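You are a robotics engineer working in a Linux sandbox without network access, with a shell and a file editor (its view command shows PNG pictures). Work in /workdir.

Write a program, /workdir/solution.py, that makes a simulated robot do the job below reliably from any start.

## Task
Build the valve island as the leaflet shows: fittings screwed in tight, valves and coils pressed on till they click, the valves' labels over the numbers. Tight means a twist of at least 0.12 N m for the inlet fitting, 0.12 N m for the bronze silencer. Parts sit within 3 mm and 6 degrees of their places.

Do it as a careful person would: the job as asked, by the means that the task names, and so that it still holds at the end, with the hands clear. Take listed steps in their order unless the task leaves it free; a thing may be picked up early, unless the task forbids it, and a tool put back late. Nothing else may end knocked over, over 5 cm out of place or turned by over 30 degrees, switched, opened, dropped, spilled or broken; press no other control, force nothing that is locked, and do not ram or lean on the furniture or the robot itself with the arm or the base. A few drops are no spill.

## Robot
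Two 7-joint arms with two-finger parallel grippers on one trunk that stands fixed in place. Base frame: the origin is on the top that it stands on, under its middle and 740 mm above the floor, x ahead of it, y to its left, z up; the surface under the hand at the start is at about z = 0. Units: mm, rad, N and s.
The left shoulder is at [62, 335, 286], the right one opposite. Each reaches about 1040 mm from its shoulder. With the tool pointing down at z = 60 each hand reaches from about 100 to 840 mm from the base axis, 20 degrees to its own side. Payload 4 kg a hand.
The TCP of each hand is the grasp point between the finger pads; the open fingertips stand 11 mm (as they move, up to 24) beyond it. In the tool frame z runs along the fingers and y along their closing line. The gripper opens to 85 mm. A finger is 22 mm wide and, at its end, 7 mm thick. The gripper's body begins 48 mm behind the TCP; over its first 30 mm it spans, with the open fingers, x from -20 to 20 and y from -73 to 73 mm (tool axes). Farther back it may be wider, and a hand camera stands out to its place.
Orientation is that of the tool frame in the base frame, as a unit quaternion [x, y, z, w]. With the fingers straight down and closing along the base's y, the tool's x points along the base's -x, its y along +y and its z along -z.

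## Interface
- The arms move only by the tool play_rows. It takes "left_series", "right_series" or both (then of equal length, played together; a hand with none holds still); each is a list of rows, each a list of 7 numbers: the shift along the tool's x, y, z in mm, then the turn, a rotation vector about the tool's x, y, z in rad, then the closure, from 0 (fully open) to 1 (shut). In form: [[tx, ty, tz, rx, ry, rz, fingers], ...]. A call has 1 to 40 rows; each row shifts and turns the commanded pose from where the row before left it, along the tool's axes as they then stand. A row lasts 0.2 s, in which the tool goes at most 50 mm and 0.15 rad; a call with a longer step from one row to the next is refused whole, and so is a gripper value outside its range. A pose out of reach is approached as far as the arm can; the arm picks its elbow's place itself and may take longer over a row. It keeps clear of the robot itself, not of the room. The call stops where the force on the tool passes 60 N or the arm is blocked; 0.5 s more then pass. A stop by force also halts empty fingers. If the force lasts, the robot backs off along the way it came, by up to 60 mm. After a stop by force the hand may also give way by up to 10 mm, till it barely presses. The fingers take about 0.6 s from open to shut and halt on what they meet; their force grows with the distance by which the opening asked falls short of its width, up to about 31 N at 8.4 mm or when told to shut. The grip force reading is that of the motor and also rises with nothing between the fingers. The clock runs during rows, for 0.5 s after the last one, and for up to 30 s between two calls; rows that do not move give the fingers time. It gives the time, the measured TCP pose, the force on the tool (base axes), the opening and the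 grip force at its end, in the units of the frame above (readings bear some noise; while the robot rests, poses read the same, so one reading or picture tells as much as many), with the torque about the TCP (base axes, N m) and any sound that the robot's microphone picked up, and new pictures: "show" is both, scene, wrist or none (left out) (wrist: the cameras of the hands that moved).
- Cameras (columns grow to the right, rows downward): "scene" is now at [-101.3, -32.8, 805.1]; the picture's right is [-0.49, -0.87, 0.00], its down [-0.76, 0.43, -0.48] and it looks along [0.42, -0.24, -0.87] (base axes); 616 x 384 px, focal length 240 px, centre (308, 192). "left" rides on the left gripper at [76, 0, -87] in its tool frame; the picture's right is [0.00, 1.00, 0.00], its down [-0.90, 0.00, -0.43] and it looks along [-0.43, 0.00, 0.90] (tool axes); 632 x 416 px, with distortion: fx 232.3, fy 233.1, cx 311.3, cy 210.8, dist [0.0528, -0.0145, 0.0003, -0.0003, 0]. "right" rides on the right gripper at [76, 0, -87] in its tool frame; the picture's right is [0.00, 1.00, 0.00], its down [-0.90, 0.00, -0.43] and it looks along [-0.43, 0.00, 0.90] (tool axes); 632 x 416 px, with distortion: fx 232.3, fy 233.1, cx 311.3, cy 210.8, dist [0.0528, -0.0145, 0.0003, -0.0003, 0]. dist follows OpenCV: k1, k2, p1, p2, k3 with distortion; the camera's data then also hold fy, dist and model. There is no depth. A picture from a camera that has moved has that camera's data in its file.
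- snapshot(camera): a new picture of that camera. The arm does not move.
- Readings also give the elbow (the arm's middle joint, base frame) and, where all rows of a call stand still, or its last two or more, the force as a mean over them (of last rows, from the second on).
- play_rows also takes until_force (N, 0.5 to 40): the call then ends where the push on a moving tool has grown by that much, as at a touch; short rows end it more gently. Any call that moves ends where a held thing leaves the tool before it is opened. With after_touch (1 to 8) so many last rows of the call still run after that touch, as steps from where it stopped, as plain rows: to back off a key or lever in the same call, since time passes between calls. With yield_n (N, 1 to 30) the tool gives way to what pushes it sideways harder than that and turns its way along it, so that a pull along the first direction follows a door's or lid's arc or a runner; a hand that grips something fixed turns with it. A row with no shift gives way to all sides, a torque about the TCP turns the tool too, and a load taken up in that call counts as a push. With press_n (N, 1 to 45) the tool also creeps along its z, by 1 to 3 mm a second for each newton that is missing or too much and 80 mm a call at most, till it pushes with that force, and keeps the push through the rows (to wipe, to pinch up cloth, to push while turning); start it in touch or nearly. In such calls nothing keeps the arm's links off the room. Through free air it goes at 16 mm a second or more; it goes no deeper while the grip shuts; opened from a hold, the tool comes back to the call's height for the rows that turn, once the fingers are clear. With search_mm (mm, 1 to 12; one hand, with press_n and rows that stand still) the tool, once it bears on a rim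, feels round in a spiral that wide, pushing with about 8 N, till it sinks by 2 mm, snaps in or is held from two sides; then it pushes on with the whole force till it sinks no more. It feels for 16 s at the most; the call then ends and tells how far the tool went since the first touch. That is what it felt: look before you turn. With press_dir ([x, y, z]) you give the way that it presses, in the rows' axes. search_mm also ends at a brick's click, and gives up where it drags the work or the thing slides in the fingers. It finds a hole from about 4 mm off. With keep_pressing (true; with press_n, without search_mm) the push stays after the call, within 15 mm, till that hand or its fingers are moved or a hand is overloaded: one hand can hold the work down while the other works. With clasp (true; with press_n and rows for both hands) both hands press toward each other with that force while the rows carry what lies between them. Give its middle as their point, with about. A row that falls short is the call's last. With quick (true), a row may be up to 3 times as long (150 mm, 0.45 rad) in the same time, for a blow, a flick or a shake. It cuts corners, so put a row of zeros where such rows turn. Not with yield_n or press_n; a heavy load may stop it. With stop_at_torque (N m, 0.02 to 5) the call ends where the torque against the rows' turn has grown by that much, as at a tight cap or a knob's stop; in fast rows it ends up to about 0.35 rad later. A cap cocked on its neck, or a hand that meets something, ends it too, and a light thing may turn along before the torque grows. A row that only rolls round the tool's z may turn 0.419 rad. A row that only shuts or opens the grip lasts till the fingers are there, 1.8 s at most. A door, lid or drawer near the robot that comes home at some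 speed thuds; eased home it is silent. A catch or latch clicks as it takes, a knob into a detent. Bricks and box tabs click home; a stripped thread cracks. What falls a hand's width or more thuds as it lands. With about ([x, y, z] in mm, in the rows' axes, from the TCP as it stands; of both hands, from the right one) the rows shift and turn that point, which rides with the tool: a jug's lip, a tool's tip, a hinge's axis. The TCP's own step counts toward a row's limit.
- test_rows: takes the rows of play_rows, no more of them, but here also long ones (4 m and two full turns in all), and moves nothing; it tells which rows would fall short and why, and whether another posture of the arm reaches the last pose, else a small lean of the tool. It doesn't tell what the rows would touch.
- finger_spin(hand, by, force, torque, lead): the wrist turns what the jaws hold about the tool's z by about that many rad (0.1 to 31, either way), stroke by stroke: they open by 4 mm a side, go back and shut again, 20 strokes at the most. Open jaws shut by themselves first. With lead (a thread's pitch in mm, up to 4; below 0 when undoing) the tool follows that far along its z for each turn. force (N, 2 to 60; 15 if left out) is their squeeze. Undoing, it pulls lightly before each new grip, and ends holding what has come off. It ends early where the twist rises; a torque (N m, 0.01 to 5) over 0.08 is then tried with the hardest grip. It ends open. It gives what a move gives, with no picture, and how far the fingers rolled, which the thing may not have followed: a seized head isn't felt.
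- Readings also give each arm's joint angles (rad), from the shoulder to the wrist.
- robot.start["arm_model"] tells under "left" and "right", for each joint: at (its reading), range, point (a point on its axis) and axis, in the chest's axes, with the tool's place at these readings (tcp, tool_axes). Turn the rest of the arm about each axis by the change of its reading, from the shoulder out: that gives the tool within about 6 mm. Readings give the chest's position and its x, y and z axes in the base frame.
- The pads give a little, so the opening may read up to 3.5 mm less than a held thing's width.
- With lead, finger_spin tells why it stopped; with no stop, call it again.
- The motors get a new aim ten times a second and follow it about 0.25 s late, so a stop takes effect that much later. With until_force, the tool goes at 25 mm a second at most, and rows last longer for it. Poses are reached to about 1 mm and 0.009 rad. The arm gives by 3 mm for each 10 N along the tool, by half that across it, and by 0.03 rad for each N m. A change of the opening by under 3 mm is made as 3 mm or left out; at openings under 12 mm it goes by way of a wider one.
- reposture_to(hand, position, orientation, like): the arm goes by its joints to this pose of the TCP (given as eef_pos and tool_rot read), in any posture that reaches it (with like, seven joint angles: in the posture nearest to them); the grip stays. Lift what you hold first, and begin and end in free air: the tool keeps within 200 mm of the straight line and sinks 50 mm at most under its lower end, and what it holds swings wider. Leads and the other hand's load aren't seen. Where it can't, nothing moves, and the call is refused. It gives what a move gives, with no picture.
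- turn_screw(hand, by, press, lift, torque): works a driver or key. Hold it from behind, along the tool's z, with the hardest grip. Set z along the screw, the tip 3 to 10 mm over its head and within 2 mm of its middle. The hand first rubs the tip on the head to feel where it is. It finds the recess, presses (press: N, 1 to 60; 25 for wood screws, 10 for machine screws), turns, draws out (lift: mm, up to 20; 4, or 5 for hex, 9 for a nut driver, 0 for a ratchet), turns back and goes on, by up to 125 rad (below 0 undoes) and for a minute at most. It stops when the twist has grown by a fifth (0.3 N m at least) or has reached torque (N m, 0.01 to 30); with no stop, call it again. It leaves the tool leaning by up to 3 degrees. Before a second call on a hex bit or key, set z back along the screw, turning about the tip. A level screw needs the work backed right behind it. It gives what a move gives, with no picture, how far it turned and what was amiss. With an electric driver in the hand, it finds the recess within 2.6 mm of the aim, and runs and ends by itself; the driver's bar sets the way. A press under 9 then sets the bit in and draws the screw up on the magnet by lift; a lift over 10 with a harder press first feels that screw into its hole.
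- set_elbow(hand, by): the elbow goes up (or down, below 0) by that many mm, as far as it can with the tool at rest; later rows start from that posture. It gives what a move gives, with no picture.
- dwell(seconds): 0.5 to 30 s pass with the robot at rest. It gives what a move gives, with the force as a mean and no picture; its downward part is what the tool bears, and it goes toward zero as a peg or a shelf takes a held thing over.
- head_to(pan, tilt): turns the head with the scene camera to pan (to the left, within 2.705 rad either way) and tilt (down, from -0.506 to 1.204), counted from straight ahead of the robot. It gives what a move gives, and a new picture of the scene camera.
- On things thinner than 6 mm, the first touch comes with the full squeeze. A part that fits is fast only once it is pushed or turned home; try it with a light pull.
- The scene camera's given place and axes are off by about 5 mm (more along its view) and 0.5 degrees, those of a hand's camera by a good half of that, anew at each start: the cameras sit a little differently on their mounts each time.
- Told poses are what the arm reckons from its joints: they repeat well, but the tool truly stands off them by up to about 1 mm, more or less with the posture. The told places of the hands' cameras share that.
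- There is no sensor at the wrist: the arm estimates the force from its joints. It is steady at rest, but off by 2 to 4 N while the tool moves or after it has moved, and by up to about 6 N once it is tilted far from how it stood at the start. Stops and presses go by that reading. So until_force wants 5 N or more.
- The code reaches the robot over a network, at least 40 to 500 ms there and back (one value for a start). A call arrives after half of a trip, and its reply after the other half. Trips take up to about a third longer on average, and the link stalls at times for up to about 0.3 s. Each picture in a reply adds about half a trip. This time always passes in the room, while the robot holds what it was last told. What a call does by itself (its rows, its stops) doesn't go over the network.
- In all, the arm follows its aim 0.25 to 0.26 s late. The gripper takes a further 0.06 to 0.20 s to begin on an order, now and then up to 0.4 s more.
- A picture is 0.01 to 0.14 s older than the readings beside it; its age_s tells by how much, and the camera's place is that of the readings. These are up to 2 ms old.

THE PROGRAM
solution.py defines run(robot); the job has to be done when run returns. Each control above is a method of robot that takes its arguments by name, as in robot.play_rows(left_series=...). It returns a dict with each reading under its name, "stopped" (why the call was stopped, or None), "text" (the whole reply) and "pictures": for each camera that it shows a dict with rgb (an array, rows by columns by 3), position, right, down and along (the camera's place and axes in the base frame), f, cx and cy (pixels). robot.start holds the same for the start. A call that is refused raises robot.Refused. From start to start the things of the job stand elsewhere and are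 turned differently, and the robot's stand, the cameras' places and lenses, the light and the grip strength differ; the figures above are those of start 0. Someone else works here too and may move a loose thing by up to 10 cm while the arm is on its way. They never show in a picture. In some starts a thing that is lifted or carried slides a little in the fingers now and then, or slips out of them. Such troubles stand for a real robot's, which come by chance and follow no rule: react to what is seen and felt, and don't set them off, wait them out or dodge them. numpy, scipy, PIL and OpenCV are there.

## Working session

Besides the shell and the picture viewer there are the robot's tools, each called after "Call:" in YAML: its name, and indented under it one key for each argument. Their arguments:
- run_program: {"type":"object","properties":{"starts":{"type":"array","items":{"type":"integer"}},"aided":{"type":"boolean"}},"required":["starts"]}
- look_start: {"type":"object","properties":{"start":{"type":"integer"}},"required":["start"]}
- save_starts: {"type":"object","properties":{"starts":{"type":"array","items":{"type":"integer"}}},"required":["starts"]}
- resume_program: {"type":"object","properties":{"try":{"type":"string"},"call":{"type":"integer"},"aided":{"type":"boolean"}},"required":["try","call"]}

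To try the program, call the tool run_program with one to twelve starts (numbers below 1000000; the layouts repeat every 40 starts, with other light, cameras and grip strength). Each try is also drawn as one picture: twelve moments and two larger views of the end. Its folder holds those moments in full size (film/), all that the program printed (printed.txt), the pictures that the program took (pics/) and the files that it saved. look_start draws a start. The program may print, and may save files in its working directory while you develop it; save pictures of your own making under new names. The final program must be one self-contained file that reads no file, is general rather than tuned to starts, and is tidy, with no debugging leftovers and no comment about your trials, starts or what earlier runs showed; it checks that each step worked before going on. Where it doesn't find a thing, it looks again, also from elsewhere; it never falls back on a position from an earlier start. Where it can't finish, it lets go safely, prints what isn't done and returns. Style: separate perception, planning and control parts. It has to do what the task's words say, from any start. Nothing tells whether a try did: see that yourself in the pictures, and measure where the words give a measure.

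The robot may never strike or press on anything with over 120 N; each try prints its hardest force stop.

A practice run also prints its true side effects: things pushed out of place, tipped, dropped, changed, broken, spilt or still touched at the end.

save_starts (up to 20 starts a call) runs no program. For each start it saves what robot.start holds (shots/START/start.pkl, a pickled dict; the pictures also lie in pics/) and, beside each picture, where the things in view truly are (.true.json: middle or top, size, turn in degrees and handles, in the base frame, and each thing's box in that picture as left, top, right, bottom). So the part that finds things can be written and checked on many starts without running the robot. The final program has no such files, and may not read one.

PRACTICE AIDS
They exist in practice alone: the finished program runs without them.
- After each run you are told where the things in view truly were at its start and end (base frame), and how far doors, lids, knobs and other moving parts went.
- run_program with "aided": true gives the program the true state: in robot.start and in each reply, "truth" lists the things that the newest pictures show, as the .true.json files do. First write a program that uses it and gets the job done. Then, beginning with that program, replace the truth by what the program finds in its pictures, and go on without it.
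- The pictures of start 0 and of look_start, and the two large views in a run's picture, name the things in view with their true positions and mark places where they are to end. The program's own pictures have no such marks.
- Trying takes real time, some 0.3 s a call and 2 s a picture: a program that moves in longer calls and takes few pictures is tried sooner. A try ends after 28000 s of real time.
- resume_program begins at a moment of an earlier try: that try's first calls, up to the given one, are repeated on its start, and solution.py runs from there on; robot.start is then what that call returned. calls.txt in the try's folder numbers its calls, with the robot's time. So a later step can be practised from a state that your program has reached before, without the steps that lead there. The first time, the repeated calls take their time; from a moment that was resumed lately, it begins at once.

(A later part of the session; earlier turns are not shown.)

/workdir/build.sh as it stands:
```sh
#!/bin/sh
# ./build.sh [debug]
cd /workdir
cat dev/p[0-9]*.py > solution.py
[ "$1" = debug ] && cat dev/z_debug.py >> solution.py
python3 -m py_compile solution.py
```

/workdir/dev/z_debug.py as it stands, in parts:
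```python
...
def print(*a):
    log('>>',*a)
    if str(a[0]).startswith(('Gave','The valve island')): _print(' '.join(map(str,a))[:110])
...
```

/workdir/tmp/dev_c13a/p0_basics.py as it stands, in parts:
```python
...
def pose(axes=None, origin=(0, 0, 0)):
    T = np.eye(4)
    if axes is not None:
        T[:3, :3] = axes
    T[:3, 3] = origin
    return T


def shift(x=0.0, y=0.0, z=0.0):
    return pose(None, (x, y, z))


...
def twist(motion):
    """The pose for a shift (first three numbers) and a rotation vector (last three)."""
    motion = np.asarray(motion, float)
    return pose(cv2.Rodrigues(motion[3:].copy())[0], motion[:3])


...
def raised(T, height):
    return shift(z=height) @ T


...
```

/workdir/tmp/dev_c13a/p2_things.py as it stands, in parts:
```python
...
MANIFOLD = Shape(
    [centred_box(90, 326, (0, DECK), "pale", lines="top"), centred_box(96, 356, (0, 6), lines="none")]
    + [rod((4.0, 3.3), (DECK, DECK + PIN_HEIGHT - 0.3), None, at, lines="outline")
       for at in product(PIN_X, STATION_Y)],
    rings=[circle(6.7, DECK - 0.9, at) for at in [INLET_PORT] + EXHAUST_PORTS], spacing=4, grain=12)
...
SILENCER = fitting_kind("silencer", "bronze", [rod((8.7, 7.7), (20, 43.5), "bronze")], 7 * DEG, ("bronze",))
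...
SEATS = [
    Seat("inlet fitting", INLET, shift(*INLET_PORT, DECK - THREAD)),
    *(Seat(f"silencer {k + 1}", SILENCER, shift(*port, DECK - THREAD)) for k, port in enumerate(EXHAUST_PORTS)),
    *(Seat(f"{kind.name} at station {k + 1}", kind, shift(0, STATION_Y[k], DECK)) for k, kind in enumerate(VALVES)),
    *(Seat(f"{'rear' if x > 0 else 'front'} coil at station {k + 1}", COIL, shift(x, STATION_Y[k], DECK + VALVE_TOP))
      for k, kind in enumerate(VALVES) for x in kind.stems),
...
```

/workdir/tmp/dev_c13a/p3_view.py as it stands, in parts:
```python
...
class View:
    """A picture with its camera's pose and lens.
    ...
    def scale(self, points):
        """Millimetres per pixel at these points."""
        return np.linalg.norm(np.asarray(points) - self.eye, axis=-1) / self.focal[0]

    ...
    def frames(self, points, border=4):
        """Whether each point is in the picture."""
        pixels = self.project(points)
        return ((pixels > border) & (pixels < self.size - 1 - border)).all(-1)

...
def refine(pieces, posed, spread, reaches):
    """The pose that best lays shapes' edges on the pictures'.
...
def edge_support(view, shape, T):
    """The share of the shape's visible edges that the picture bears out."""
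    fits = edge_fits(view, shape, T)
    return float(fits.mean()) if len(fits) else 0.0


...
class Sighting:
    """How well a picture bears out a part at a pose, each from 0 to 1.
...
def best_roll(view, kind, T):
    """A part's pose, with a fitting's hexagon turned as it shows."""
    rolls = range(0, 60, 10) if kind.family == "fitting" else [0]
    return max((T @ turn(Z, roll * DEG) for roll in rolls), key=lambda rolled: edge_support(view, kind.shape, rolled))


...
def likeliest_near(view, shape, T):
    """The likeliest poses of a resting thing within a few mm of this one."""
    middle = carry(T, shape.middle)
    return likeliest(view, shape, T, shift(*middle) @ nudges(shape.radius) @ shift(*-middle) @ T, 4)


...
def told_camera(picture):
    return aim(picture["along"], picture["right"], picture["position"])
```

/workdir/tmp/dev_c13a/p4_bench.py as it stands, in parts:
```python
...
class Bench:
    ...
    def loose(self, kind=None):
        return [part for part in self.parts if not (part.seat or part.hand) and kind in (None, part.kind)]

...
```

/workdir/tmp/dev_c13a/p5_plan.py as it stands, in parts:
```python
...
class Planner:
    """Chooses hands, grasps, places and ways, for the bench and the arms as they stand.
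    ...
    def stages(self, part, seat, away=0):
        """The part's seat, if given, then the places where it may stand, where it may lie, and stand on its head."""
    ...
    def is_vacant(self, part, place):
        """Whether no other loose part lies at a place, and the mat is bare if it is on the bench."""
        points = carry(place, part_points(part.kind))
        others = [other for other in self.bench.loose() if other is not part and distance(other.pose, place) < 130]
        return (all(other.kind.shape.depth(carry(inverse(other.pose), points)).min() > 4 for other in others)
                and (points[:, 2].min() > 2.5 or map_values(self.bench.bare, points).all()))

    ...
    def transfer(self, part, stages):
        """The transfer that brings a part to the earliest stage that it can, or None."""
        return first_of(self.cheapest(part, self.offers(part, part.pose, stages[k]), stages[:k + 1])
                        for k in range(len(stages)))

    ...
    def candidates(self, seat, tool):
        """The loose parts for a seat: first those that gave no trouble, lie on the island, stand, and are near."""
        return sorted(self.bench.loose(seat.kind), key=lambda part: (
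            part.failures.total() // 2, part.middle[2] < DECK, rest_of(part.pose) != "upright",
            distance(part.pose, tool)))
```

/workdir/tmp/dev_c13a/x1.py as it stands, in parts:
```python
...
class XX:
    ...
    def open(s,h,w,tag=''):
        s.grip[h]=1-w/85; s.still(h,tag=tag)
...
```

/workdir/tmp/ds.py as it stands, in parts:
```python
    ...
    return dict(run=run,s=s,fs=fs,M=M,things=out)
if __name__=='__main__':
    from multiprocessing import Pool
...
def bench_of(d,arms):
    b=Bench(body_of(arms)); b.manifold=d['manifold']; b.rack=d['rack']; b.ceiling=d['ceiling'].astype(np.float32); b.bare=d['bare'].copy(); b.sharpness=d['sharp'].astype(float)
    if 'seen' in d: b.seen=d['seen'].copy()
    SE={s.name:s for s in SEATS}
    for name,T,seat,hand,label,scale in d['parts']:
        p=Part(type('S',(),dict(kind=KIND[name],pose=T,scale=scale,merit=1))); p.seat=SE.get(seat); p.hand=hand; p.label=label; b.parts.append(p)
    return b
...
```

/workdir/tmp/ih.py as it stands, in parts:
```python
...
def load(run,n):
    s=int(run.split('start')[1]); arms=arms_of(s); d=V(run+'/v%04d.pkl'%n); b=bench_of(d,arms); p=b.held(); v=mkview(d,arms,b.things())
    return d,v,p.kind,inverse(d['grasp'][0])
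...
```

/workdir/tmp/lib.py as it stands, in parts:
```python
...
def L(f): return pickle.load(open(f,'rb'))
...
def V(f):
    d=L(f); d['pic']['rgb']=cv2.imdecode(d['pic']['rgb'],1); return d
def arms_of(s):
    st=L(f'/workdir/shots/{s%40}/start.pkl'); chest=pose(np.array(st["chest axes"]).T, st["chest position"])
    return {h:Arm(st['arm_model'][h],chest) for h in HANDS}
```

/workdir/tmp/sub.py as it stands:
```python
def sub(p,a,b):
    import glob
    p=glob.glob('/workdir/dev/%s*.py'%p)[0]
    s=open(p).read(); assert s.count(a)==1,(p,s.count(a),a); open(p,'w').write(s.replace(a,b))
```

```bash
cd /workdir && cat dev/p3*.py
```

```text
# ======================================================================================
# Perception
# ======================================================================================

def cloud(paint, share, mean, spread, ties):
    """A cluster of a paint's colours (see View.colours), from its spreads and their correlations."""
    ab, av, bv = ties
    covariance = np.outer(spread, spread) * [[1, ab, av], [ab, 1, bv], [av, bv, 1]]
    return paint, share, mean, np.linalg.inv(np.linalg.cholesky(covariance))


PAINT_CLOUDS = [cloud(*row) for row in [
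    ("mat", 3.86, (0.01, 0.0, 0.01), (0.02, 0.017, 0.065), (0.5, -0.1, 0.0)),
    ("mat", 0.14, (0.02, 0.01, -0.24), (0.023, 0.02, 0.13), (0.4, -0.1, 0.1)),
    ("mat", 0.05, (0.02, -0.01, -0.65), (0.03, 0.03, 0.25), (0.3, 0.0, 0.0)),
    ("pale", 1.1, (0.2, 0.08, 0.54), (0.027, 0.033, 0.242), (-0.5, -0.2, 0.5)),
    ("pale", 0.35, (0.1, -0.01, -0.3), (0.054, 0.04, 0.249), (0.4, 0.5, 0.6)),
    ("pale", 0.05, (0.32, -0.05, -0.04), (0.117, 0.127, 0.269), (-0.2, -0.2, 0.1)),
    ("dark", 0.53, (0.1, 0.06, -1.75), (0.094, 0.089, 0.275), (0.6, -0.5, -0.6)),
    ("dark", 0.47, (0.15, -0.14, -1.08), (0.12, 0.116, 0.389), (-0.6, -0.2, 0.4)),
    ("slate", 0.25, (0.19, 0.15, -0.6), (0.025, 0.025, 0.17), (0.2, 0.0, 0.0)),
    ("bronze", 0.53, (0.39, -0.38, 0.07), (0.07, 0.104, 0.324), (-0.8, -0.5, 0.7)),
    ("bronze", 0.47, (0.26, -0.34, -0.5), (0.086, 0.14, 0.231), (-0.6, 0.0, 0.2)),
    ("red", 0.4, (1.07, 0.06, -0.13), (0.148, 0.048, 0.183), (-0.4, -0.3, 0.3)),
    ("red", 0.1, (0.89, -0.02, -0.89), (0.322, 0.052, 0.299), (-0.2, -0.4, 0.2)),
    ("blue", 0.44, (-0.16, 0.63, -0.05), (0.109, 0.081, 0.2), (-0.7, 0.3, -0.1)),
    ("blue", 0.16, (-0.21, 0.47, -0.62), (0.168, 0.203, 0.337), (-0.9, 0.4, -0.5)),
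    ("yellow", 0.42, (0.4, -1.03, 0.21), (0.043, 0.259, 0.176), (-0.3, -0.1, 0.3)),
    ("yellow", 0.08, (0.34, -0.89, -0.6), (0.084, 0.391, 0.287), (-0.8, -0.3, 0.5)),
    ("green", 0.4, (-0.36, -0.22, -0.13), (0.119, 0.064, 0.156), (0.8, 0.3, 0.3)),
    ("green", 0.1, (-0.36, -0.26, -0.92), (0.198, 0.121, 0.298), (0.9, 0.6, 0.6)),
    ("orange", 0.41, (0.83, -0.46, 0.08), (0.065, 0.139, 0.167), (-0.7, -0.2, 0.3)),
    ("orange", 0.09, (0.74, -0.5, -0.79), (0.178, 0.231, 0.232), (-0.9, -0.3, 0.3)),
]]


def sample(image, pixels):
    """An image's values at fractional pixels, given in an array of any shape."""
    flat = np.asarray(pixels, np.float32).reshape(-1, 2)
    rows = np.zeros((len(flat) // 1024 + 1, 1024, 2), np.float32)
    rows.reshape(-1, 2)[:len(flat)] = flat
    values = cv2.remap(image, rows, None, cv2.INTER_LINEAR, borderMode=cv2.BORDER_REPLICATE)
    return values.reshape(-1, *image.shape[2:])[:len(flat)].reshape(pixels.shape[:-1] + image.shape[2:])


class View:
    """A picture with its camera's pose and lens.

    robot and things list the shapes, each with its pose, that are known to block its sight.
    """

    def __init__(self, picture, camera, robot=(), things=(), known_mat=None):
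        self.robot, self.things, self.known_mat = list(robot), list(things), known_mat
        self.rgb = np.asarray(picture["rgb"])[..., :3].astype(np.float32)
        self.camera, self.eye = camera, camera[:3, 3]
        self.focal = np.array([picture["f"], picture.get("fy", picture["f"])])
        self.centre = np.array([picture["cx"], picture["cy"]]) - 0.5
        self.lens = np.array(picture.get("dist", np.zeros(5)), float)
        self.size = np.array(self.rgb.shape[1::-1])
        self.tone = cv2.GaussianBlur(np.sqrt(self.rgb + 4), (0, 0), 0.6)

    def project(self, points):
        local = carry(inverse(self.camera), points)
        flat = np.clip(local[..., :2] / np.maximum(local[..., 2:], 1e-3), -1.7, 1.7)
        x, y = flat[..., 0], flat[..., 1]
        k1, k2, p1, p2, k3 = self.lens
        r2 = np.minimum(x * x + y * y, 3.2)
        gain = 1 + r2 * (k1 + r2 * (k2 + r2 * k3))
        bent = np.stack([x * gain + 2 * p1 * x * y + p2 * (r2 + 2 * x * x),
                         y * gain + 2 * p2 * x * y + p1 * (r2 + 2 * y * y)], -1)
        return bent * self.focal + self.centre

    def scale(self, points):
        """Millimetres per pixel at these points."""
        return np.linalg.norm(np.asarray(points) - self.eye, axis=-1) / self.focal[0]

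    def on_bench(self, points):
        """Where the lines of sight through these points meet the bench."""
        return self.eye + (points - self.eye) * self.eye[2] / np.maximum(self.eye[2] - points[..., 2:], 5)

    def frames(self, points, border=4):
        """Whether each point is in the picture."""
        pixels = self.project(points)
        return ((pixels > border) & (pixels < self.size - 1 - border)).all(-1)

    def shows(self, points, skip=None):
        """Whether each point is in the picture and behind no known thing."""
        seen, blockers = self.frames(points), [thing for thing in self.robot + self.things if thing[0] is not skip]
        if blockers:
            offsets = np.array([carry(T, shape.middle) for shape, T in blockers]) - self.eye
            aside = (offsets ** 2).sum(1) - np.maximum(unit(points - self.eye) @ offsets.T, 0) ** 2
            near = seen[..., None] & (aside < [shape.radius ** 2 for shape, _ in blockers])
            for k in np.flatnonzero(near.reshape(-1, len(offsets)).any(0)):
                (shape, T), risk = blockers[k], near[..., k]
                seen[risk] &= ~shape.hides(carry(inverse(T), points[risk]), carry(inverse(T), self.eye), 0.4)
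        return seen

    @cached_property
    def slopes(self):
        """Per pixel, the products of the tone's slopes across and down, summed over the colours."""
        across, down = (cv2.Sobel(self.tone, -1, *order, scale=1 / 8) for order in ((1, 0), (0, 1)))
        return np.dstack([(across * across).sum(2), (across * down).sum(2), (down * down).sum(2)])

    @cached_property
    def logs(self):
        """Per pixel, on a log scale: red to green, blue to green, brightness."""
        red, green, blue = np.log(cv2.GaussianBlur(self.rgb, (0, 0), 0.6) + 10).transpose(2, 0, 1)
        return np.dstack([red - green, blue - green, (red + green + blue) / 3])

    @cached_property
    def mat(self):
        """The mat's colour; at first sight, the greenest that fills a good part of the picture."""
        logs, mat = self.logs[::6, ::6].reshape(-1, 3), self.known_mat
        if mat is None:
            lit = logs[logs[:, 2] > np.percentile(logs[:, 2], 90) - 1.1]
            mat = np.median(lit[lit[:, 0] <= np.percentile(lit[:, 0], 20)], 0)
        alike = logs[(np.abs(logs - mat) < (0.06, 0.06, 0.7)).all(1)]
        return np.median(alike, 0) if len(alike) > 200 else mat

    @property
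    def is_dazzled(self):
        """Whether the picture is so bright that the mat cannot be told from white things."""
        return self.mat[2] > np.log(185)

    @cached_property
    def colours(self):
        """The logs against the mat's, with the unevenness of the light taken out."""
        colours = self.logs - self.mat
        coarse = colours[4::8, 4::8]
        on_mat = (np.abs(coarse) < (0.07, 0.07, 0.9)).all(2).astype(np.float32)
        light = cv2.GaussianBlur(on_mat * coarse[..., 2], (0, 0), 3) / (cv2.GaussianBlur(on_mat, (0, 0), 3) + 0.02)
        colours[..., 2] -= cv2.resize(light, tuple(self.size))
        return colours

    @cached_property
    def paints(self):
        """Per paint, a picture of how likely each pixel shows it."""
        odds = {}
        for paint, share, mean, inverse_spread in PAINT_CLOUDS:
            miss = cv2.transform(self.colours - np.float32(mean), np.float32(inverse_spread))
            cloud = np.float32(share * np.linalg.det(inverse_spread)) / (1 + (miss * miss).sum(2) / 6) ** 4.5
            odds[paint] = odds.get(paint, 0) + cloud
        total = sum(odds.values()) + np.float32(1e-4)
        return {paint: cloud / total for paint, cloud in odds.items()}

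    def likelihood(self, paints, pixels):
        """How likely each pixel shows one of these paints, given as words."""
        return sum(sample(self.paints[paint], pixels) for paint in set(paints.split()))


Edges = namedtuple("Edges", "index target normal weight")
FAINT = 0.45


def find_edges(view, shape, T, reach):
    """For each edge point that shows, the picture's edge within reach pixels across it."""
    index = shape.edges_seen(carry(inverse(T), view.eye))
    index = index[view.shows(carry(T, shape.edge[index]), skip=shape)]
    pixels = view.project(carry(T, shape.edge[index]))
    along = view.project(carry(T, shape.edge[index] + 0.5 * shape.tangent[index])) - pixels
    along = unit(along)
    normal = along[:, ::-1] * (1, -1)
    steps = np.arange(-np.ceil(2 * reach) - 2, np.ceil(2 * reach) + 3) * 0.5
    lines = pixels[:, None] + steps[:, None] * normal[:, None]
    profile = sum(sample(view.tone, lines + side * along[:, None]) for side in (-0.8, 0, 0.8)) / 3
    slope = np.linalg.norm(profile[:, 2:] - profile[:, :-2], axis=2)
    before, at, after, steps = slope[:, :-2], slope[:, 1:-1], slope[:, 2:], steps[2:-2]
    worth = np.where((at >= before) & (at > after), at / (at + 0.6), 0) * np.exp(-(steps / reach) ** 2)
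    best = np.arange(len(index)), worth.argmax(1)
    before, at, after = before[best], at[best], after[best]
    offset = steps[best[1]] + 0.25 * np.clip((after - before) / np.maximum(2 * at - before - after, 1e-6), -1, 1)
    weight = np.where(worth[best] > 0, at ** 2 / (at ** 2 + FAINT ** 2), 0)
    return Edges(index, pixels + offset[:, None] * normal, normal, weight)


def likeliest(view, shape, T, poses, count):
    """A few of the poses, all near T but well apart, that lay most of a shape's edges on the picture's."""
    edges = find_edges(view, shape, T, 1)
    if not len(edges.index):
        return [T]
    pixels = view.project(shape.edge[edges.index] @ poses[:, :3, :3].swapaxes(1, 2) + poses[:, None, :3, 3])
    across, down = edges.normal.T
    slope = (sample(view.slopes, pixels) * np.column_stack([across ** 2, 2 * across * down, down ** 2])).sum(-1)
    scores, chosen = (slope / (slope + FAINT ** 2)).mean(1), []
    for _ in range(count):
        chosen.append(scores.argmax())
        scores[np.linalg.norm(pixels - pixels[chosen[-1]], axis=-1).mean(1) < 2] = -1
    return list(poses[chosen])


def edge_misses(view, shape, T, edges):
    return ((view.project(carry(T, shape.edge[edges.index])) - edges.target) * edges.normal).sum(1)


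def settle(misses, weight, values, spread, tolerance):
    """One robust Gauss-Newton step; spread is how far each value is expected from zero."""
    base = misses(values)
    slopes = np.column_stack([(misses(values + 0.01 * step) - base) / 0.01 for step in np.diag(spread)])
    weight = weight / (1 + (base / tolerance) ** 2) ** 2
    normal = slopes.T @ (slopes * weight[:, None]) + np.eye(len(spread))
    return values - spread * np.linalg.solve(normal, slopes.T @ (weight * base) + values / spread)


def refine(pieces, posed, spread, reaches):
    """The pose that best lays shapes' edges on the pictures'.

    A piece is a view, a shape and the shape's place in the frame that is sought; posed maps
    free values, each expected within its spread of zero, to that frame's pose.
    """
    values, spread = np.zeros(len(spread)), np.array(spread, float)
    for reach in reaches:
        found = [find_edges(view, shape, posed(values) @ place, reach) for view, shape, place in pieces]

        def misses(values):
            T = posed(values)
            return np.concatenate([edge_misses(view, shape, T @ place, edges)
                                   for (view, shape, place), edges in zip(pieces, found)])

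        values = settle(misses, np.concatenate([edges.weight for edges in found]), values, spread, reach / 2)
    return posed(values)


def refine_resting(view, shape, T, reaches, rolls=False):
    """Refines a pose by sliding and swivelling it on its support, and maybe by rolling it."""
    middle = carry(T, shape.middle)

    def posed(values):
        moved = shift(*(middle + (*values[:2], 0))) @ turn(Z, values[2]) @ shift(*-middle) @ T
        return moved @ turn(Z, values[3]) if rolls else moved

    return refine([(view, shape, np.eye(4))], posed, (4, 4, 0.1, 0.3)[:3 + rolls], reaches)


def edge_fits(view, shape, T):
    """For each edge point that shows, how well the picture bears it out, from 0 to 1."""
    edges = find_edges(view, shape, T, 1.5)
    return edges.weight * np.exp(-(edge_misses(view, shape, T, edges) / 1.1) ** 2)


def edge_support(view, shape, T):
    """The share of the shape's visible edges that the picture bears out."""
    fits = edge_fits(view, shape, T)
    return float(fits.mean()) if len(fits) else 0.0


def paint_agreement(view, shape, index, pixels):
    """How likely the pixels (one for each skin point, along the last axis) have one of that point's paints."""
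    agreement = np.zeros(pixels.shape[:-1])
    for paints in set(shape.paint[index]):
        own = shape.paint[index] == paints
        agreement[..., own] = view.likelihood(paints, pixels[..., own, :])
    return agreement


class Sighting:
    """How well a picture bears out a part at a pose, each from 0 to 1.

    share is how much of it shows; paint and edge are how well its colours and edges agree;
    free is how much of what shows next to it, known things apart, is bare mat, and spill
    how much of that has the part's own paint.
    """

    def __init__(self, view, kind, T):
        self.kind, self.pose, shape = kind, T, kind.shape
        eye, self.scale = carry(inverse(T), view.eye), view.scale(carry(T, shape.middle))
        index, weight = shape.skin_seen(eye)
        points = carry(T, shape.skin[index])
        shown = weight * view.shows(points, skip=shape)
        self.share = shown.sum() / max(weight.sum(), 1e-6)
        self.paint = shown @ paint_agreement(view, shape, index, view.project(points)) / max(shown.sum(), 1e-6)
        self.edge = edge_support(view, shape, T)
        beyond = view.on_bench(carry(T, shape.outline_seen(eye, 1.5 + 2.5 * self.scale)))
        beyond = view.project(beyond[view.shows(beyond, skip=shape)])
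        self.free = (view.likelihood("mat", beyond).sum() + 3) / (len(beyond) + 4)
        self.spill = view.likelihood(kind.paints[0], beyond).sum() / (len(beyond) + 4)
        self.merit = self.paint ** 2 * self.edge * np.sqrt(self.free)
        agrees = self.paint > 0.6 and self.edge > 0.27 or self.paint > 0.4 and self.edge > 0.7
        self.credible = self.share > 0.5 and agrees
        self.convincing = (self.credible and self.share > 0.6 and self.free > 0.55 and self.spill < 0.17
                           and self.merit > 0.18)


def sight(view, kind, T, slack=3.0):
    """Fits a resting part to the picture, starting from a pose within about slack mm of its true one."""
    reach = np.clip(slack / view.scale(T[:3, 3]), 2, 5)
    T = refine_resting(view, kind.shape, T, (reach, reach, 0.7 * reach, 1.5))
    rolls = kind.family == "fitting" and rest_of(T) == "lying"
    return Sighting(view, kind, refine_resting(view, kind.shape, best_roll(view, kind, T), (1.5, 1.2), rolls))


def best_roll(view, kind, T):
    """A part's pose, with a fitting's hexagon turned as it shows."""
    rolls = range(0, 60, 10) if kind.family == "fitting" else [0]
    return max((T @ turn(Z, roll * DEG) for roll in rolls), key=lambda rolled: edge_support(view, kind.shape, rolled))


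@lru_cache(maxsize=None)
def nudges(radius):
    """Level moves that shift and swivel a part of that radius by a few mm."""
    return np.array([shift(x, y) @ turn(Z, arc / radius) for x, y, arc in lattice((8, 1), (8, 1), (4.5, 1.5))])


def likeliest_near(view, shape, T):
    """The likeliest poses of a resting thing within a few mm of this one."""
    middle = carry(T, shape.middle)
    return likeliest(view, shape, T, shift(*middle) @ nudges(shape.radius) @ shift(*-middle) @ T, 4)


def polished(view, seen):
    """The best fit within a few mm of a sighting."""
    return best_of([seen] + [sight(view, seen.kind, T, 0) for T in likeliest_near(view, seen.kind.shape, seen.pose)])


def best_sighting(view, kind, place):
    """The best way to see a part of this kind resting about this place, or None."""
    shape, trials = kind.shape, []
    slides = (ground((0, 0), 4, 1) * (4.0 if kind.family == "valve" else 2.5)).reshape(-1, 1, 3)
    for rest, yaw, T in kind.turned_guises(15):
        T = shift(*(place - carry(T, shape.middle))[:2]) @ T
        eye = carry(inverse(T), view.eye)
        index, weight = (values[::1 + len(values) // 100] for values in shape.skin_seen(eye))
        inside = paint_agreement(view, shape, index, view.project(carry(T, shape.skin[index]) + slides))
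        beyond = view.on_bench(carry(T, shape.outline_seen(eye, 5)[::4]))
        free = sample(view.paints["mat"], view.project(beyond + slides)).mean(1)
        scores = inside @ weight / weight.sum() * (0.6 + 0.4 * free)
        trials.append((scores.max(), rest, yaw, shift(*slides[scores.argmax(), 0]) @ T))
    trials.sort(key=lambda trial: -trial[0])
    chosen = []
    for score, rest, yaw, T in trials:
        fresh = all(rest != other[0] or abs(wrap(yaw - other[1])) > 20 * DEG for other in chosen)
        if fresh and score > max(0.35, 0.75 * trials[0][0]) and len(chosen) < 6:
            chosen.append((rest, yaw, T))
    best = best_of(sight(view, kind, T) for _, _, T in chosen)
    return polished(view, best) if best and best.credible else best


def best_of(sightings):
    return max(filter(None, sightings), key=lambda seen: seen.merit, default=None)


def weakest_sighting(views, kind, T):
    return min((Sighting(view, kind, T) for view in views), key=lambda seen: seen.merit)


def sight_on_deck(views, kind, place, reach):
    """The best way to see in several pictures a part on the manifold's deck or pins, with its mark near a place."""
    slides, fits = np.array([shift(*step) for step in lattice((reach, 2), (reach, 2))]), []
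    for (_, _, T), level in product(kind.turned_guises(10), (DECK, DECK + PIN_HEIGHT)):
        T = shift(*(place - carry(T, kind.mark_middle))[:2], level) @ T
        T, = likeliest(views[0], kind.shape, T, slides @ T, 1)
        fits.append(weakest_sighting(views, kind, refine_resting(views[0], kind.shape, T, (3, 2))))
    fits.sort(key=lambda seen: -seen.merit)
    return best_of(weakest_sighting(views, kind, polished(views[0], seen).pose) for seen in fits[:5])


def sight_anyhow(views, kind, place):
    """The best way to see in several pictures a part that is turned anyhow and has its mark about this place."""
    shape, mark = kind.shape, kind.mark_middle
    index = np.arange(0, len(shape.skin), 1 + len(shape.skin) // 120)
    axes = unit([point for point in lattice((1, 0.4), (1, 0.4), (1, 0.4)) if np.abs(point).max() > 0.9])
    rolls = range(0, 360, 20) if kind.family == "valve" else [0]
    poses = np.array([aim(axis, Z, place) @ turn(Z, roll * DEG) @ shift(*-mark) for axis, roll in product(axes, rolls)])
    points = shape.skin[index] @ poses[:, :3, :3].swapaxes(1, 2) + poses[:, None, :3, 3]
    normals, slides = shape.facing[index] @ poses[:, :3, :3].swapaxes(1, 2), lattice((4, 4), (4, 4), (4, 4))
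    scores = np.zeros((len(slides), len(poses)))
    for view in views:
        weight = np.maximum(normals @ unit(view.eye - place), 0) / np.sqrt(np.bincount(shape.piece)[shape.piece[index]])
        for row, slide in zip(scores, slides):
            row += (paint_agreement(view, shape, index, view.project(points + slide)) * weight).sum(1) / weight.sum(1)
    best, fits = scores.max(0), []
    for _ in range(10):
        k = best.argmax()
        best[np.einsum("nij,ij->n", poses[:, :3, :3], poses[k, :3, :3]) > 1 + 2 * np.cos(35 * DEG)] = -1
        T = shift(*slides[scores[:, k].argmax()]) @ poses[k]
        for reaches in ((5, 4, 3), (3, 2, 1.5)):
            pivot = best_roll(views[0], kind, T) @ shift(*shape.middle)
            T = refine([(view, shape, np.eye(4)) for view in views],
                       lambda values: pivot @ twist(values) @ shift(*-shape.middle),
                       (4, 4, 4, 0.15, 0.15, 0.15), reaches)
        fits.append(weakest_sighting(views, kind, T))
    return best_of(fits)


def seeds(view, kind, grid, pixels, allowed):
    """The middles of the patches with the kind's paints, in a grid of points that show at these pixels."""
    blur = (8.0 if kind.family == "valve" else 5.0) / np.linalg.norm(grid[0, 1] - grid[0, 0])
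    shares = [cv2.GaussianBlur(view.likelihood(paints, pixels) * allowed, (0, 0), blur) for paints in kind.paints]
    strength = sum(shares)
    mixed = np.min([cv2.GaussianBlur(share, (0, 0), blur) for share in shares], 0) > 0.025
    peaks = (strength >= cv2.dilate(strength, np.ones((7, 7)))) & (strength > 0.4) & mixed
    points, weights, middles = grid[strength > 0.25], strength[strength > 0.25], []
    for middle in grid[peaks][np.argsort(-strength[peaks])]:
        for _ in range(3):
            near = np.linalg.norm(points - middle, axis=1) < kind.shape.radius
            middle = np.average(points[near], 0, weights[near])
        if all(np.linalg.norm(middle - other) > 8 for other in middles):
            middles.append(middle)
    return middles


def find_block(view, shape, centre, reach):
    """The likeliest pose of a long block of one paint within reach of a place, and its score (0 to 1)."""
    block, spacing = shape.solids[0], 5.0
    half = block.high.max(0)
    grid = ground(centre, reach + half[1], spacing, half[2])
    votes = (sample(view.paints[block.paint], view.project(grid)) - 0.5) * view.shows(grid, skip=shape)
    offsets, trials = ground((0, 0), spacing * (half[1] // spacing + 8), spacing), []
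    for yaw in np.arange(-90, 90, 3) * DEG:
        outside = (np.abs(carry(turn(Z, -yaw), offsets)) - half)[..., :2].max(-1)
        inner, band = outside < 0, (outside >= 0) & (outside < 24)
        scores = cv2.filter2D(np.float32(votes), -1, inner / inner.sum() - band / band.sum(),
                              borderType=cv2.BORDER_CONSTANT)
        trials.append((shift(*grid.reshape(-1, 3)[scores.argmax(), :2]) @ turn(Z, yaw), float(scores.max())))
    return max(trials, key=lambda trial: trial[1])


def fit_block(view, shape, rough):
    """The exact pose of a block, whichever way round it lies, and how well its edges agree."""
    starts = [rough @ shift(x, y) for x, y in product((-7, 0, 7), (-9, 0, 9))]
    near = max((refine_resting(view, shape, T, (5, 4, 3, 2)) for T in starts),
               key=lambda T: edge_support(view, shape, T))
    poses = [refine_resting(view, shape, near @ turn(Z, yaw), (4, 3, 2, 1.5, 1.2)) for yaw in (0, np.pi)]
    poses += [refine_resting(view, shape, start, (2, 1.5, 1.2))
              for T in poses for start in likeliest_near(view, shape, T)]
    return max(((T, edge_support(view, shape, T)) for T in poses), key=lambda fit: fit[1])


def label_evidence(view, kind, T):
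    """Above zero where the picture has a coloured valve's label at its -x end, below at the other."""
    plain, painted = (next(np.array(mean[:2]) for paint, _, mean, _ in PAINT_CLOUDS if paint == wanted)
                      for wanted in ("pale", kind.paints[0]))
    for end in (-1, 1):
        points = carry(T, [(41 * end, y, z) for y in range(-5, 6, 2) for z in range(14, 21, 2)])
        square = unit(view.eye - points.mean(0)) @ T[:3, 0] * end
        if 12 * square / view.scale(points[0]) > 4 and view.shows(points, skip=kind.shape).all():
            hue = sample(view.colours, view.project(points))[:, :2].mean(0)
            tint = (hue - plain) @ (painted - plain) / np.sum((painted - plain) ** 2)
            return end * float(np.clip((tint - 0.45) / 0.2, -1, 1))
    return 0.0


def stem_evidence(view, kind, T):
    """Above zero where the picture has a valve's only stem at its +x end, below at the other."""
    eye, evidence = carry(inverse(T), view.eye), 0.0
    for end in (-1, 1):
        points = carry(T, [(STEM_X * end, 0, z) for z in range(30, 45, 2)])
        behind = view.on_bench(points)
        free = view.shows(behind, skip=kind.shape) & ~VALVE_BODY.hides(carry(inverse(T), behind), eye, 2)
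        pixels = view.project(points[free])
        evidence += end * (sample(view.paints["pale"], pixels) - sample(view.paints["mat"], pixels)).sum() / 6
    return float(evidence)


class HandCamera:
    """A hand's camera, whose true place on the hand is learnt from how it sees the open pads."""

    def __init__(self):
        self.place, self.pad_views, self.mat = HAND_CAMERA, [], None

    def learn(self, picture, width):
        if width < FULL_OPENING - 2 or len(self.pad_views) >= 4:
            return
        view, shape, told = View(picture, np.eye(4)), pads(width), inverse(HAND_CAMERA)
        self.pad_views.append((view, shape, np.eye(4)))

        def fitted(start):
            return refine(self.pad_views, lambda values: twist(values) @ start,
                          (3, 3, 3, 0.002, 0.002, 0.002), (2.5, 2, 1.5, 1.2))

        def support(T):
            return sum(edge_support(view, shape, T) for view, shape, _ in self.pad_views)

        trials = np.array([shift(*offset) @ told for offset in lattice((7, 0.7), (7, 0.7), (14, 2))])
        starts = likeliest(view, shape, told, trials, 4) + [inverse(pose(HAND_CAMERA[:3, :3], self.place[:3, 3]))]
        self.place = inverse(max(map(fitted, starts), key=support))


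def told_camera(picture):
    return aim(picture["along"], picture["right"], picture["position"])
```

```bash
cd /workdir && grep -n -i 'finger_spin' runs/044_start9012/calls.txt | head -4 | cut -c1-300; cat runs/044_start9012/pics/113_right.json 2>/dev/null | head -c 700; ls runs/044_start9012 | grep -v pkl; ls runs/044_start9012/pics | grep -E '^11[0-9]'; python3 - <<'E'
import sys; sys.path.insert(0,'/workdir/tmp')
from sub import sub
sub('p5','''        """The loose parts for a seat: first those that gave no trouble, lie on the island, stand, and are near."""
        return sorted(self.bench.loose(seat.kind), key=lambda part: (
''','''        """The loose parts for a seat: first those that gave no trouble, lie on the island, stand, and are near.

        If one of them blocks the seat, it is the only choice.
        """
        parts = self.bench.loose(seat.kind)
        unhindered = [part for part in parts if self.is_vacant(part, self.bench.manifold @ seat.place)]
        return sorted(unhindered or parts, key=lambda part: (
''')
E
```

```text
59:59 197.7 s finger_spin
60:60 261.4 s finger_spin
109:109 399.6 s finger_spin
110:110 429.2 s finger_spin
calls.txt
film
film.png
log.txt
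pics
printed.txt
solution.py
112_right.json
112_right.png
113_scene.json
113_scene.png
117_right.json
117_right.png
```

```bash
cd /workdir && export OMP_NUM_THREADS=1; cat > tmp/p2.py <<'E'
import sys; sys.path.insert(0,'tmp')
from ds import *
run='runs/044_start9012'; arms=arms_of(9012); d=V(run+'/v0113.pkl'); b=bench_of(d,arms)
a,o=sorted(b.loose(SILENCER),key=lambda p:-p.pose[2,3]); a.failures['x']=2
P=Planner(arms,b,d['joints'],'right'); seat=SEATS[1]
print([p.pose[:3,3] for p in P.candidates(seat,d['tool'])])
import signal
signal.alarm(60); t=time.time()
signal.signal(signal.SIGALRM,lambda *a:(print('other silencer: still searching after 60 s'),os._exit(0)))
print(P.transfer(o,P.stages(o,seat)),time.time()-t)
E
python3 -u tmp/p2.py; cat runs/044_start9012/pics/112_right.json | head -c 600; sed -n 1,12p runs/044_start9012/printed.txt
```

```text
[array([ 289.57, -270.8 ,   22.  ])]
other silencer: still searching after 60 s
{"position": [429.3, -237.8, 109.2], "right": [1.0, -0.0006, 0.0005], "down": [-0.0006, -0.3362, 0.9418], "along": [-0.0004, -0.9418, -0.3362], "f": 232.3, "cx": 311.3, "cy": 210.8, "fy": 233.1, "dist": [0.0528, -0.0145, 0.0003, -0.0003, 0], "model": "radial", "age_s": 0.082}The valve island is built.
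```

```bash
cd /workdir && sed -n 108,116p runs/044_start9012/calls.txt | tr '\n' ';'; for f in $(ls runs/044_start9012/pics/*_[lr]*.json | sed -n 20,30p); do echo $f $(head -c 45 $f); done; grep ' view ' runs/044_start9012/log.txt | sed -n 18,28p
```

```text
108 338.5 s play_rows;109 399.6 s finger_spin;110 429.2 s finger_spin;111 430.6 s play_rows;112 432.0 s play_rows;113 432.1 s snapshot;114 433.1 s snapshot;115 433.8 s snapshot;116 465.2 s play_rows;runs/044_start9012/pics/137_right.json {"position": [233.7, -221.4, 212.3], "right":
runs/044_start9012/pics/138_right.json {"position": [233.8, -221.6, 212.3], "right":
runs/044_start9012/pics/147_left.json {"position": [215.6, -274.1, 209.7], "right":
runs/044_start9012/pics/162_left.json {"position": [220.4, -306.9, 207.1], "right":
runs/044_start9012/pics/166_left.json {"position": [300.3, -300.1, 186.9], "right":
runs/044_start9012/pics/172_left.json {"position": [264.6, -446.4, 188.2], "right":
runs/044_start9012/pics/178_left.json {"position": [264.4, -438.8, 185.6], "right":
runs/044_start9012/pics/184_left.json {"position": [270.1, -214.7, 118.4], "right":
runs/044_start9012/pics/194_left.json {"position": [364.4, -177.8, 213.5], "right":
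runs/044_start9012/pics/200_left.json {"position": [364.2, -132.2, 184.2], "right":
runs/044_start9012/pics/211_right.json {"position": [378.9, -461.1, 87.5], "right":
  113 view r [ 231.6 -222.4  212.2] cpu 33
  114 view r [ 231.8 -222.4  212.2] cpu 34
  122 view l [ 217.8 -277.1  208.5] cpu 309
  135 view l [ 222.9 -309.   206.3] cpu 310
  139 view l [ 302.5 -302.6  185.7] cpu 312
  145 view l [ 267.1 -445.9  186.5] cpu 314
  151 view l [ 266.8 -438.   184. ] cpu 314
  157 view l [ 268.5 -216.9  118.3] cpu 316
  166 view l [ 367.  -178.1  211.6] cpu 317
  171 view l [ 366.7 -132.8  182.3] cpu 318
  182 view r [ 381.3 -460.3   87.1] cpu 321
```

```bash
cd /workdir && export OMP_NUM_THREADS=1; cat > tmp/silv.py <<'E'
# height of each fitting over its seat, measured in a try's own hand pictures
import sys,json; sys.path.insert(0,'tmp')
from ds import *
from PIL import Image
def measure(run,only=None):
    s=int(run.split('start')[1])
    M=[L(f)['manifold'] for f in sorted(glob.glob('runs/*/bench.pkl')) if int(f.split('start')[1].split('/')[0])%40==s%40][-1]
    M=shift(round((M[0,3]-15)/50)*50+15,round((M[1,3]-20)/50)*50+20,0)
    fs=sorted(glob.glob(run+'/pics/*_[lr]*.json'),key=lambda f:int(os.path.basename(f).split('_')[0]))
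    fs=[f for f in fs if os.path.basename(f).split('_')[0] in only] if only else fs[-60:]
    dz=np.arange(-4,10.1,0.5); S=[[] for _ in range(3)]
    for f in fs:
        pic=json.load(open(f)); pic['rgb']=np.array(Image.open(f[:-4]+'png').convert('RGB')); v=View(pic,told_camera(pic))
        ks=[k for k in range(3) if v.frames((M@SEATS[k].place)[:3,3]+20*Z,25) and v.scale((M@SEATS[k].place)[:3,3])<1.15]
        if not ks: continue
        fits=[refine([(v,MANIFOLD,np.eye(4))],lambda x:T@twist(x),(2,2,2,.004,.004,.004),(3,2,1.5,1.2)) for T in [M]+likeliest_near(v,MANIFOLD,M)]
        T=max(fits,key=lambda T:edge_support(v,MANIFOLD,T))
        for k in ks:
            kind=SEATS[k].kind; P=T@SEATS[k].place
            if Sighting(v,kind,P).paint<0.5: continue
            S[k].append([edge_support(v,kind.shape,best_roll(v,kind,raised(P,z))) for z in dz])
    return ' '.join('%s %+.1f (%d)'%(SEATS[k].name,dz[np.mean(S[k],0).argmax()],len(S[k])) if S[k] else '-' for k in range(3))
if __name__=='__main__':
    from multiprocessing import Pool
    cv2.setNumThreads(1)
    if len(sys.argv)==1: print(measure('runs/044_start9012',['137','138']), '|', measure('runs/044_start9012',['162','166']))
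    for r,m in zip(sys.argv[1:],Pool(2).map(measure,sys.argv[1:])): print(r[5:],m)
E
time python3 tmp/silv.py; time python3 tmp/silv.py runs/043_start91 runs/043_start200 runs/044_*
```

```text
- silencer 1 +3.5 (2) - | - silencer 1 +0.5 (2) -
043_start91 inlet fitting +0.5 (9) silencer 1 -0.5 (18) silencer 2 +0.0 (21)
043_start200 inlet fitting +0.5 (20) silencer 1 +0.0 (20) silencer 2 +0.0 (17)
044_start9003 inlet fitting +1.0 (10) silencer 1 +0.5 (21) silencer 2 +0.5 (20)
044_start9006 inlet fitting +0.0 (11) silencer 1 -1.0 (17) silencer 2 -0.5 (15)
044_start9012 inlet fitting +0.5 (14) silencer 1 +0.0 (17) silencer 2 +0.0 (13)
044_start9013 inlet fitting +0.5 (14) silencer 1 +0.0 (21) silencer 2 +0.0 (15)
044_start9030 inlet fitting +1.0 (14) silencer 1 -0.5 (15) silencer 2 +0.0 (14)
044_start9031 inlet fitting -1.0 (23) silencer 1 -1.0 (16) silencer 2 -1.5 (13)
044_start9032 inlet fitting +0.5 (14) silencer 1 +0.0 (17) silencer 2 +0.0 (16)
044_start9033 inlet fitting -0.5 (17) silencer 1 -1.5 (8) silencer 2 -2.0 (13)
044_start9034 inlet fitting +0.0 (16) silencer 1 +0.0 (14) silencer 2 +0.0 (15)
044_start9035 inlet fitting +1.0 (14) silencer 1 +0.0 (16) silencer 2 +0.5 (16)
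044_start9037 inlet fitting +1.0 (16) silencer 1 +0.0 (22) silencer 2 +0.5 (18)
044_start9038 inlet fitting +1.0 (17) silencer 1 +0.0 (18) silencer 2 +0.0 (11)
real	0m2.919s
user	0m2.637s
sys	0m0.222s

real	2m59.432s
user	4m57.767s
sys	0m13.515s
```

```bash
cd /workdir && ./build.sh debug && cp -r dev tmp/dev_c14a
```

```text
(no output)
```

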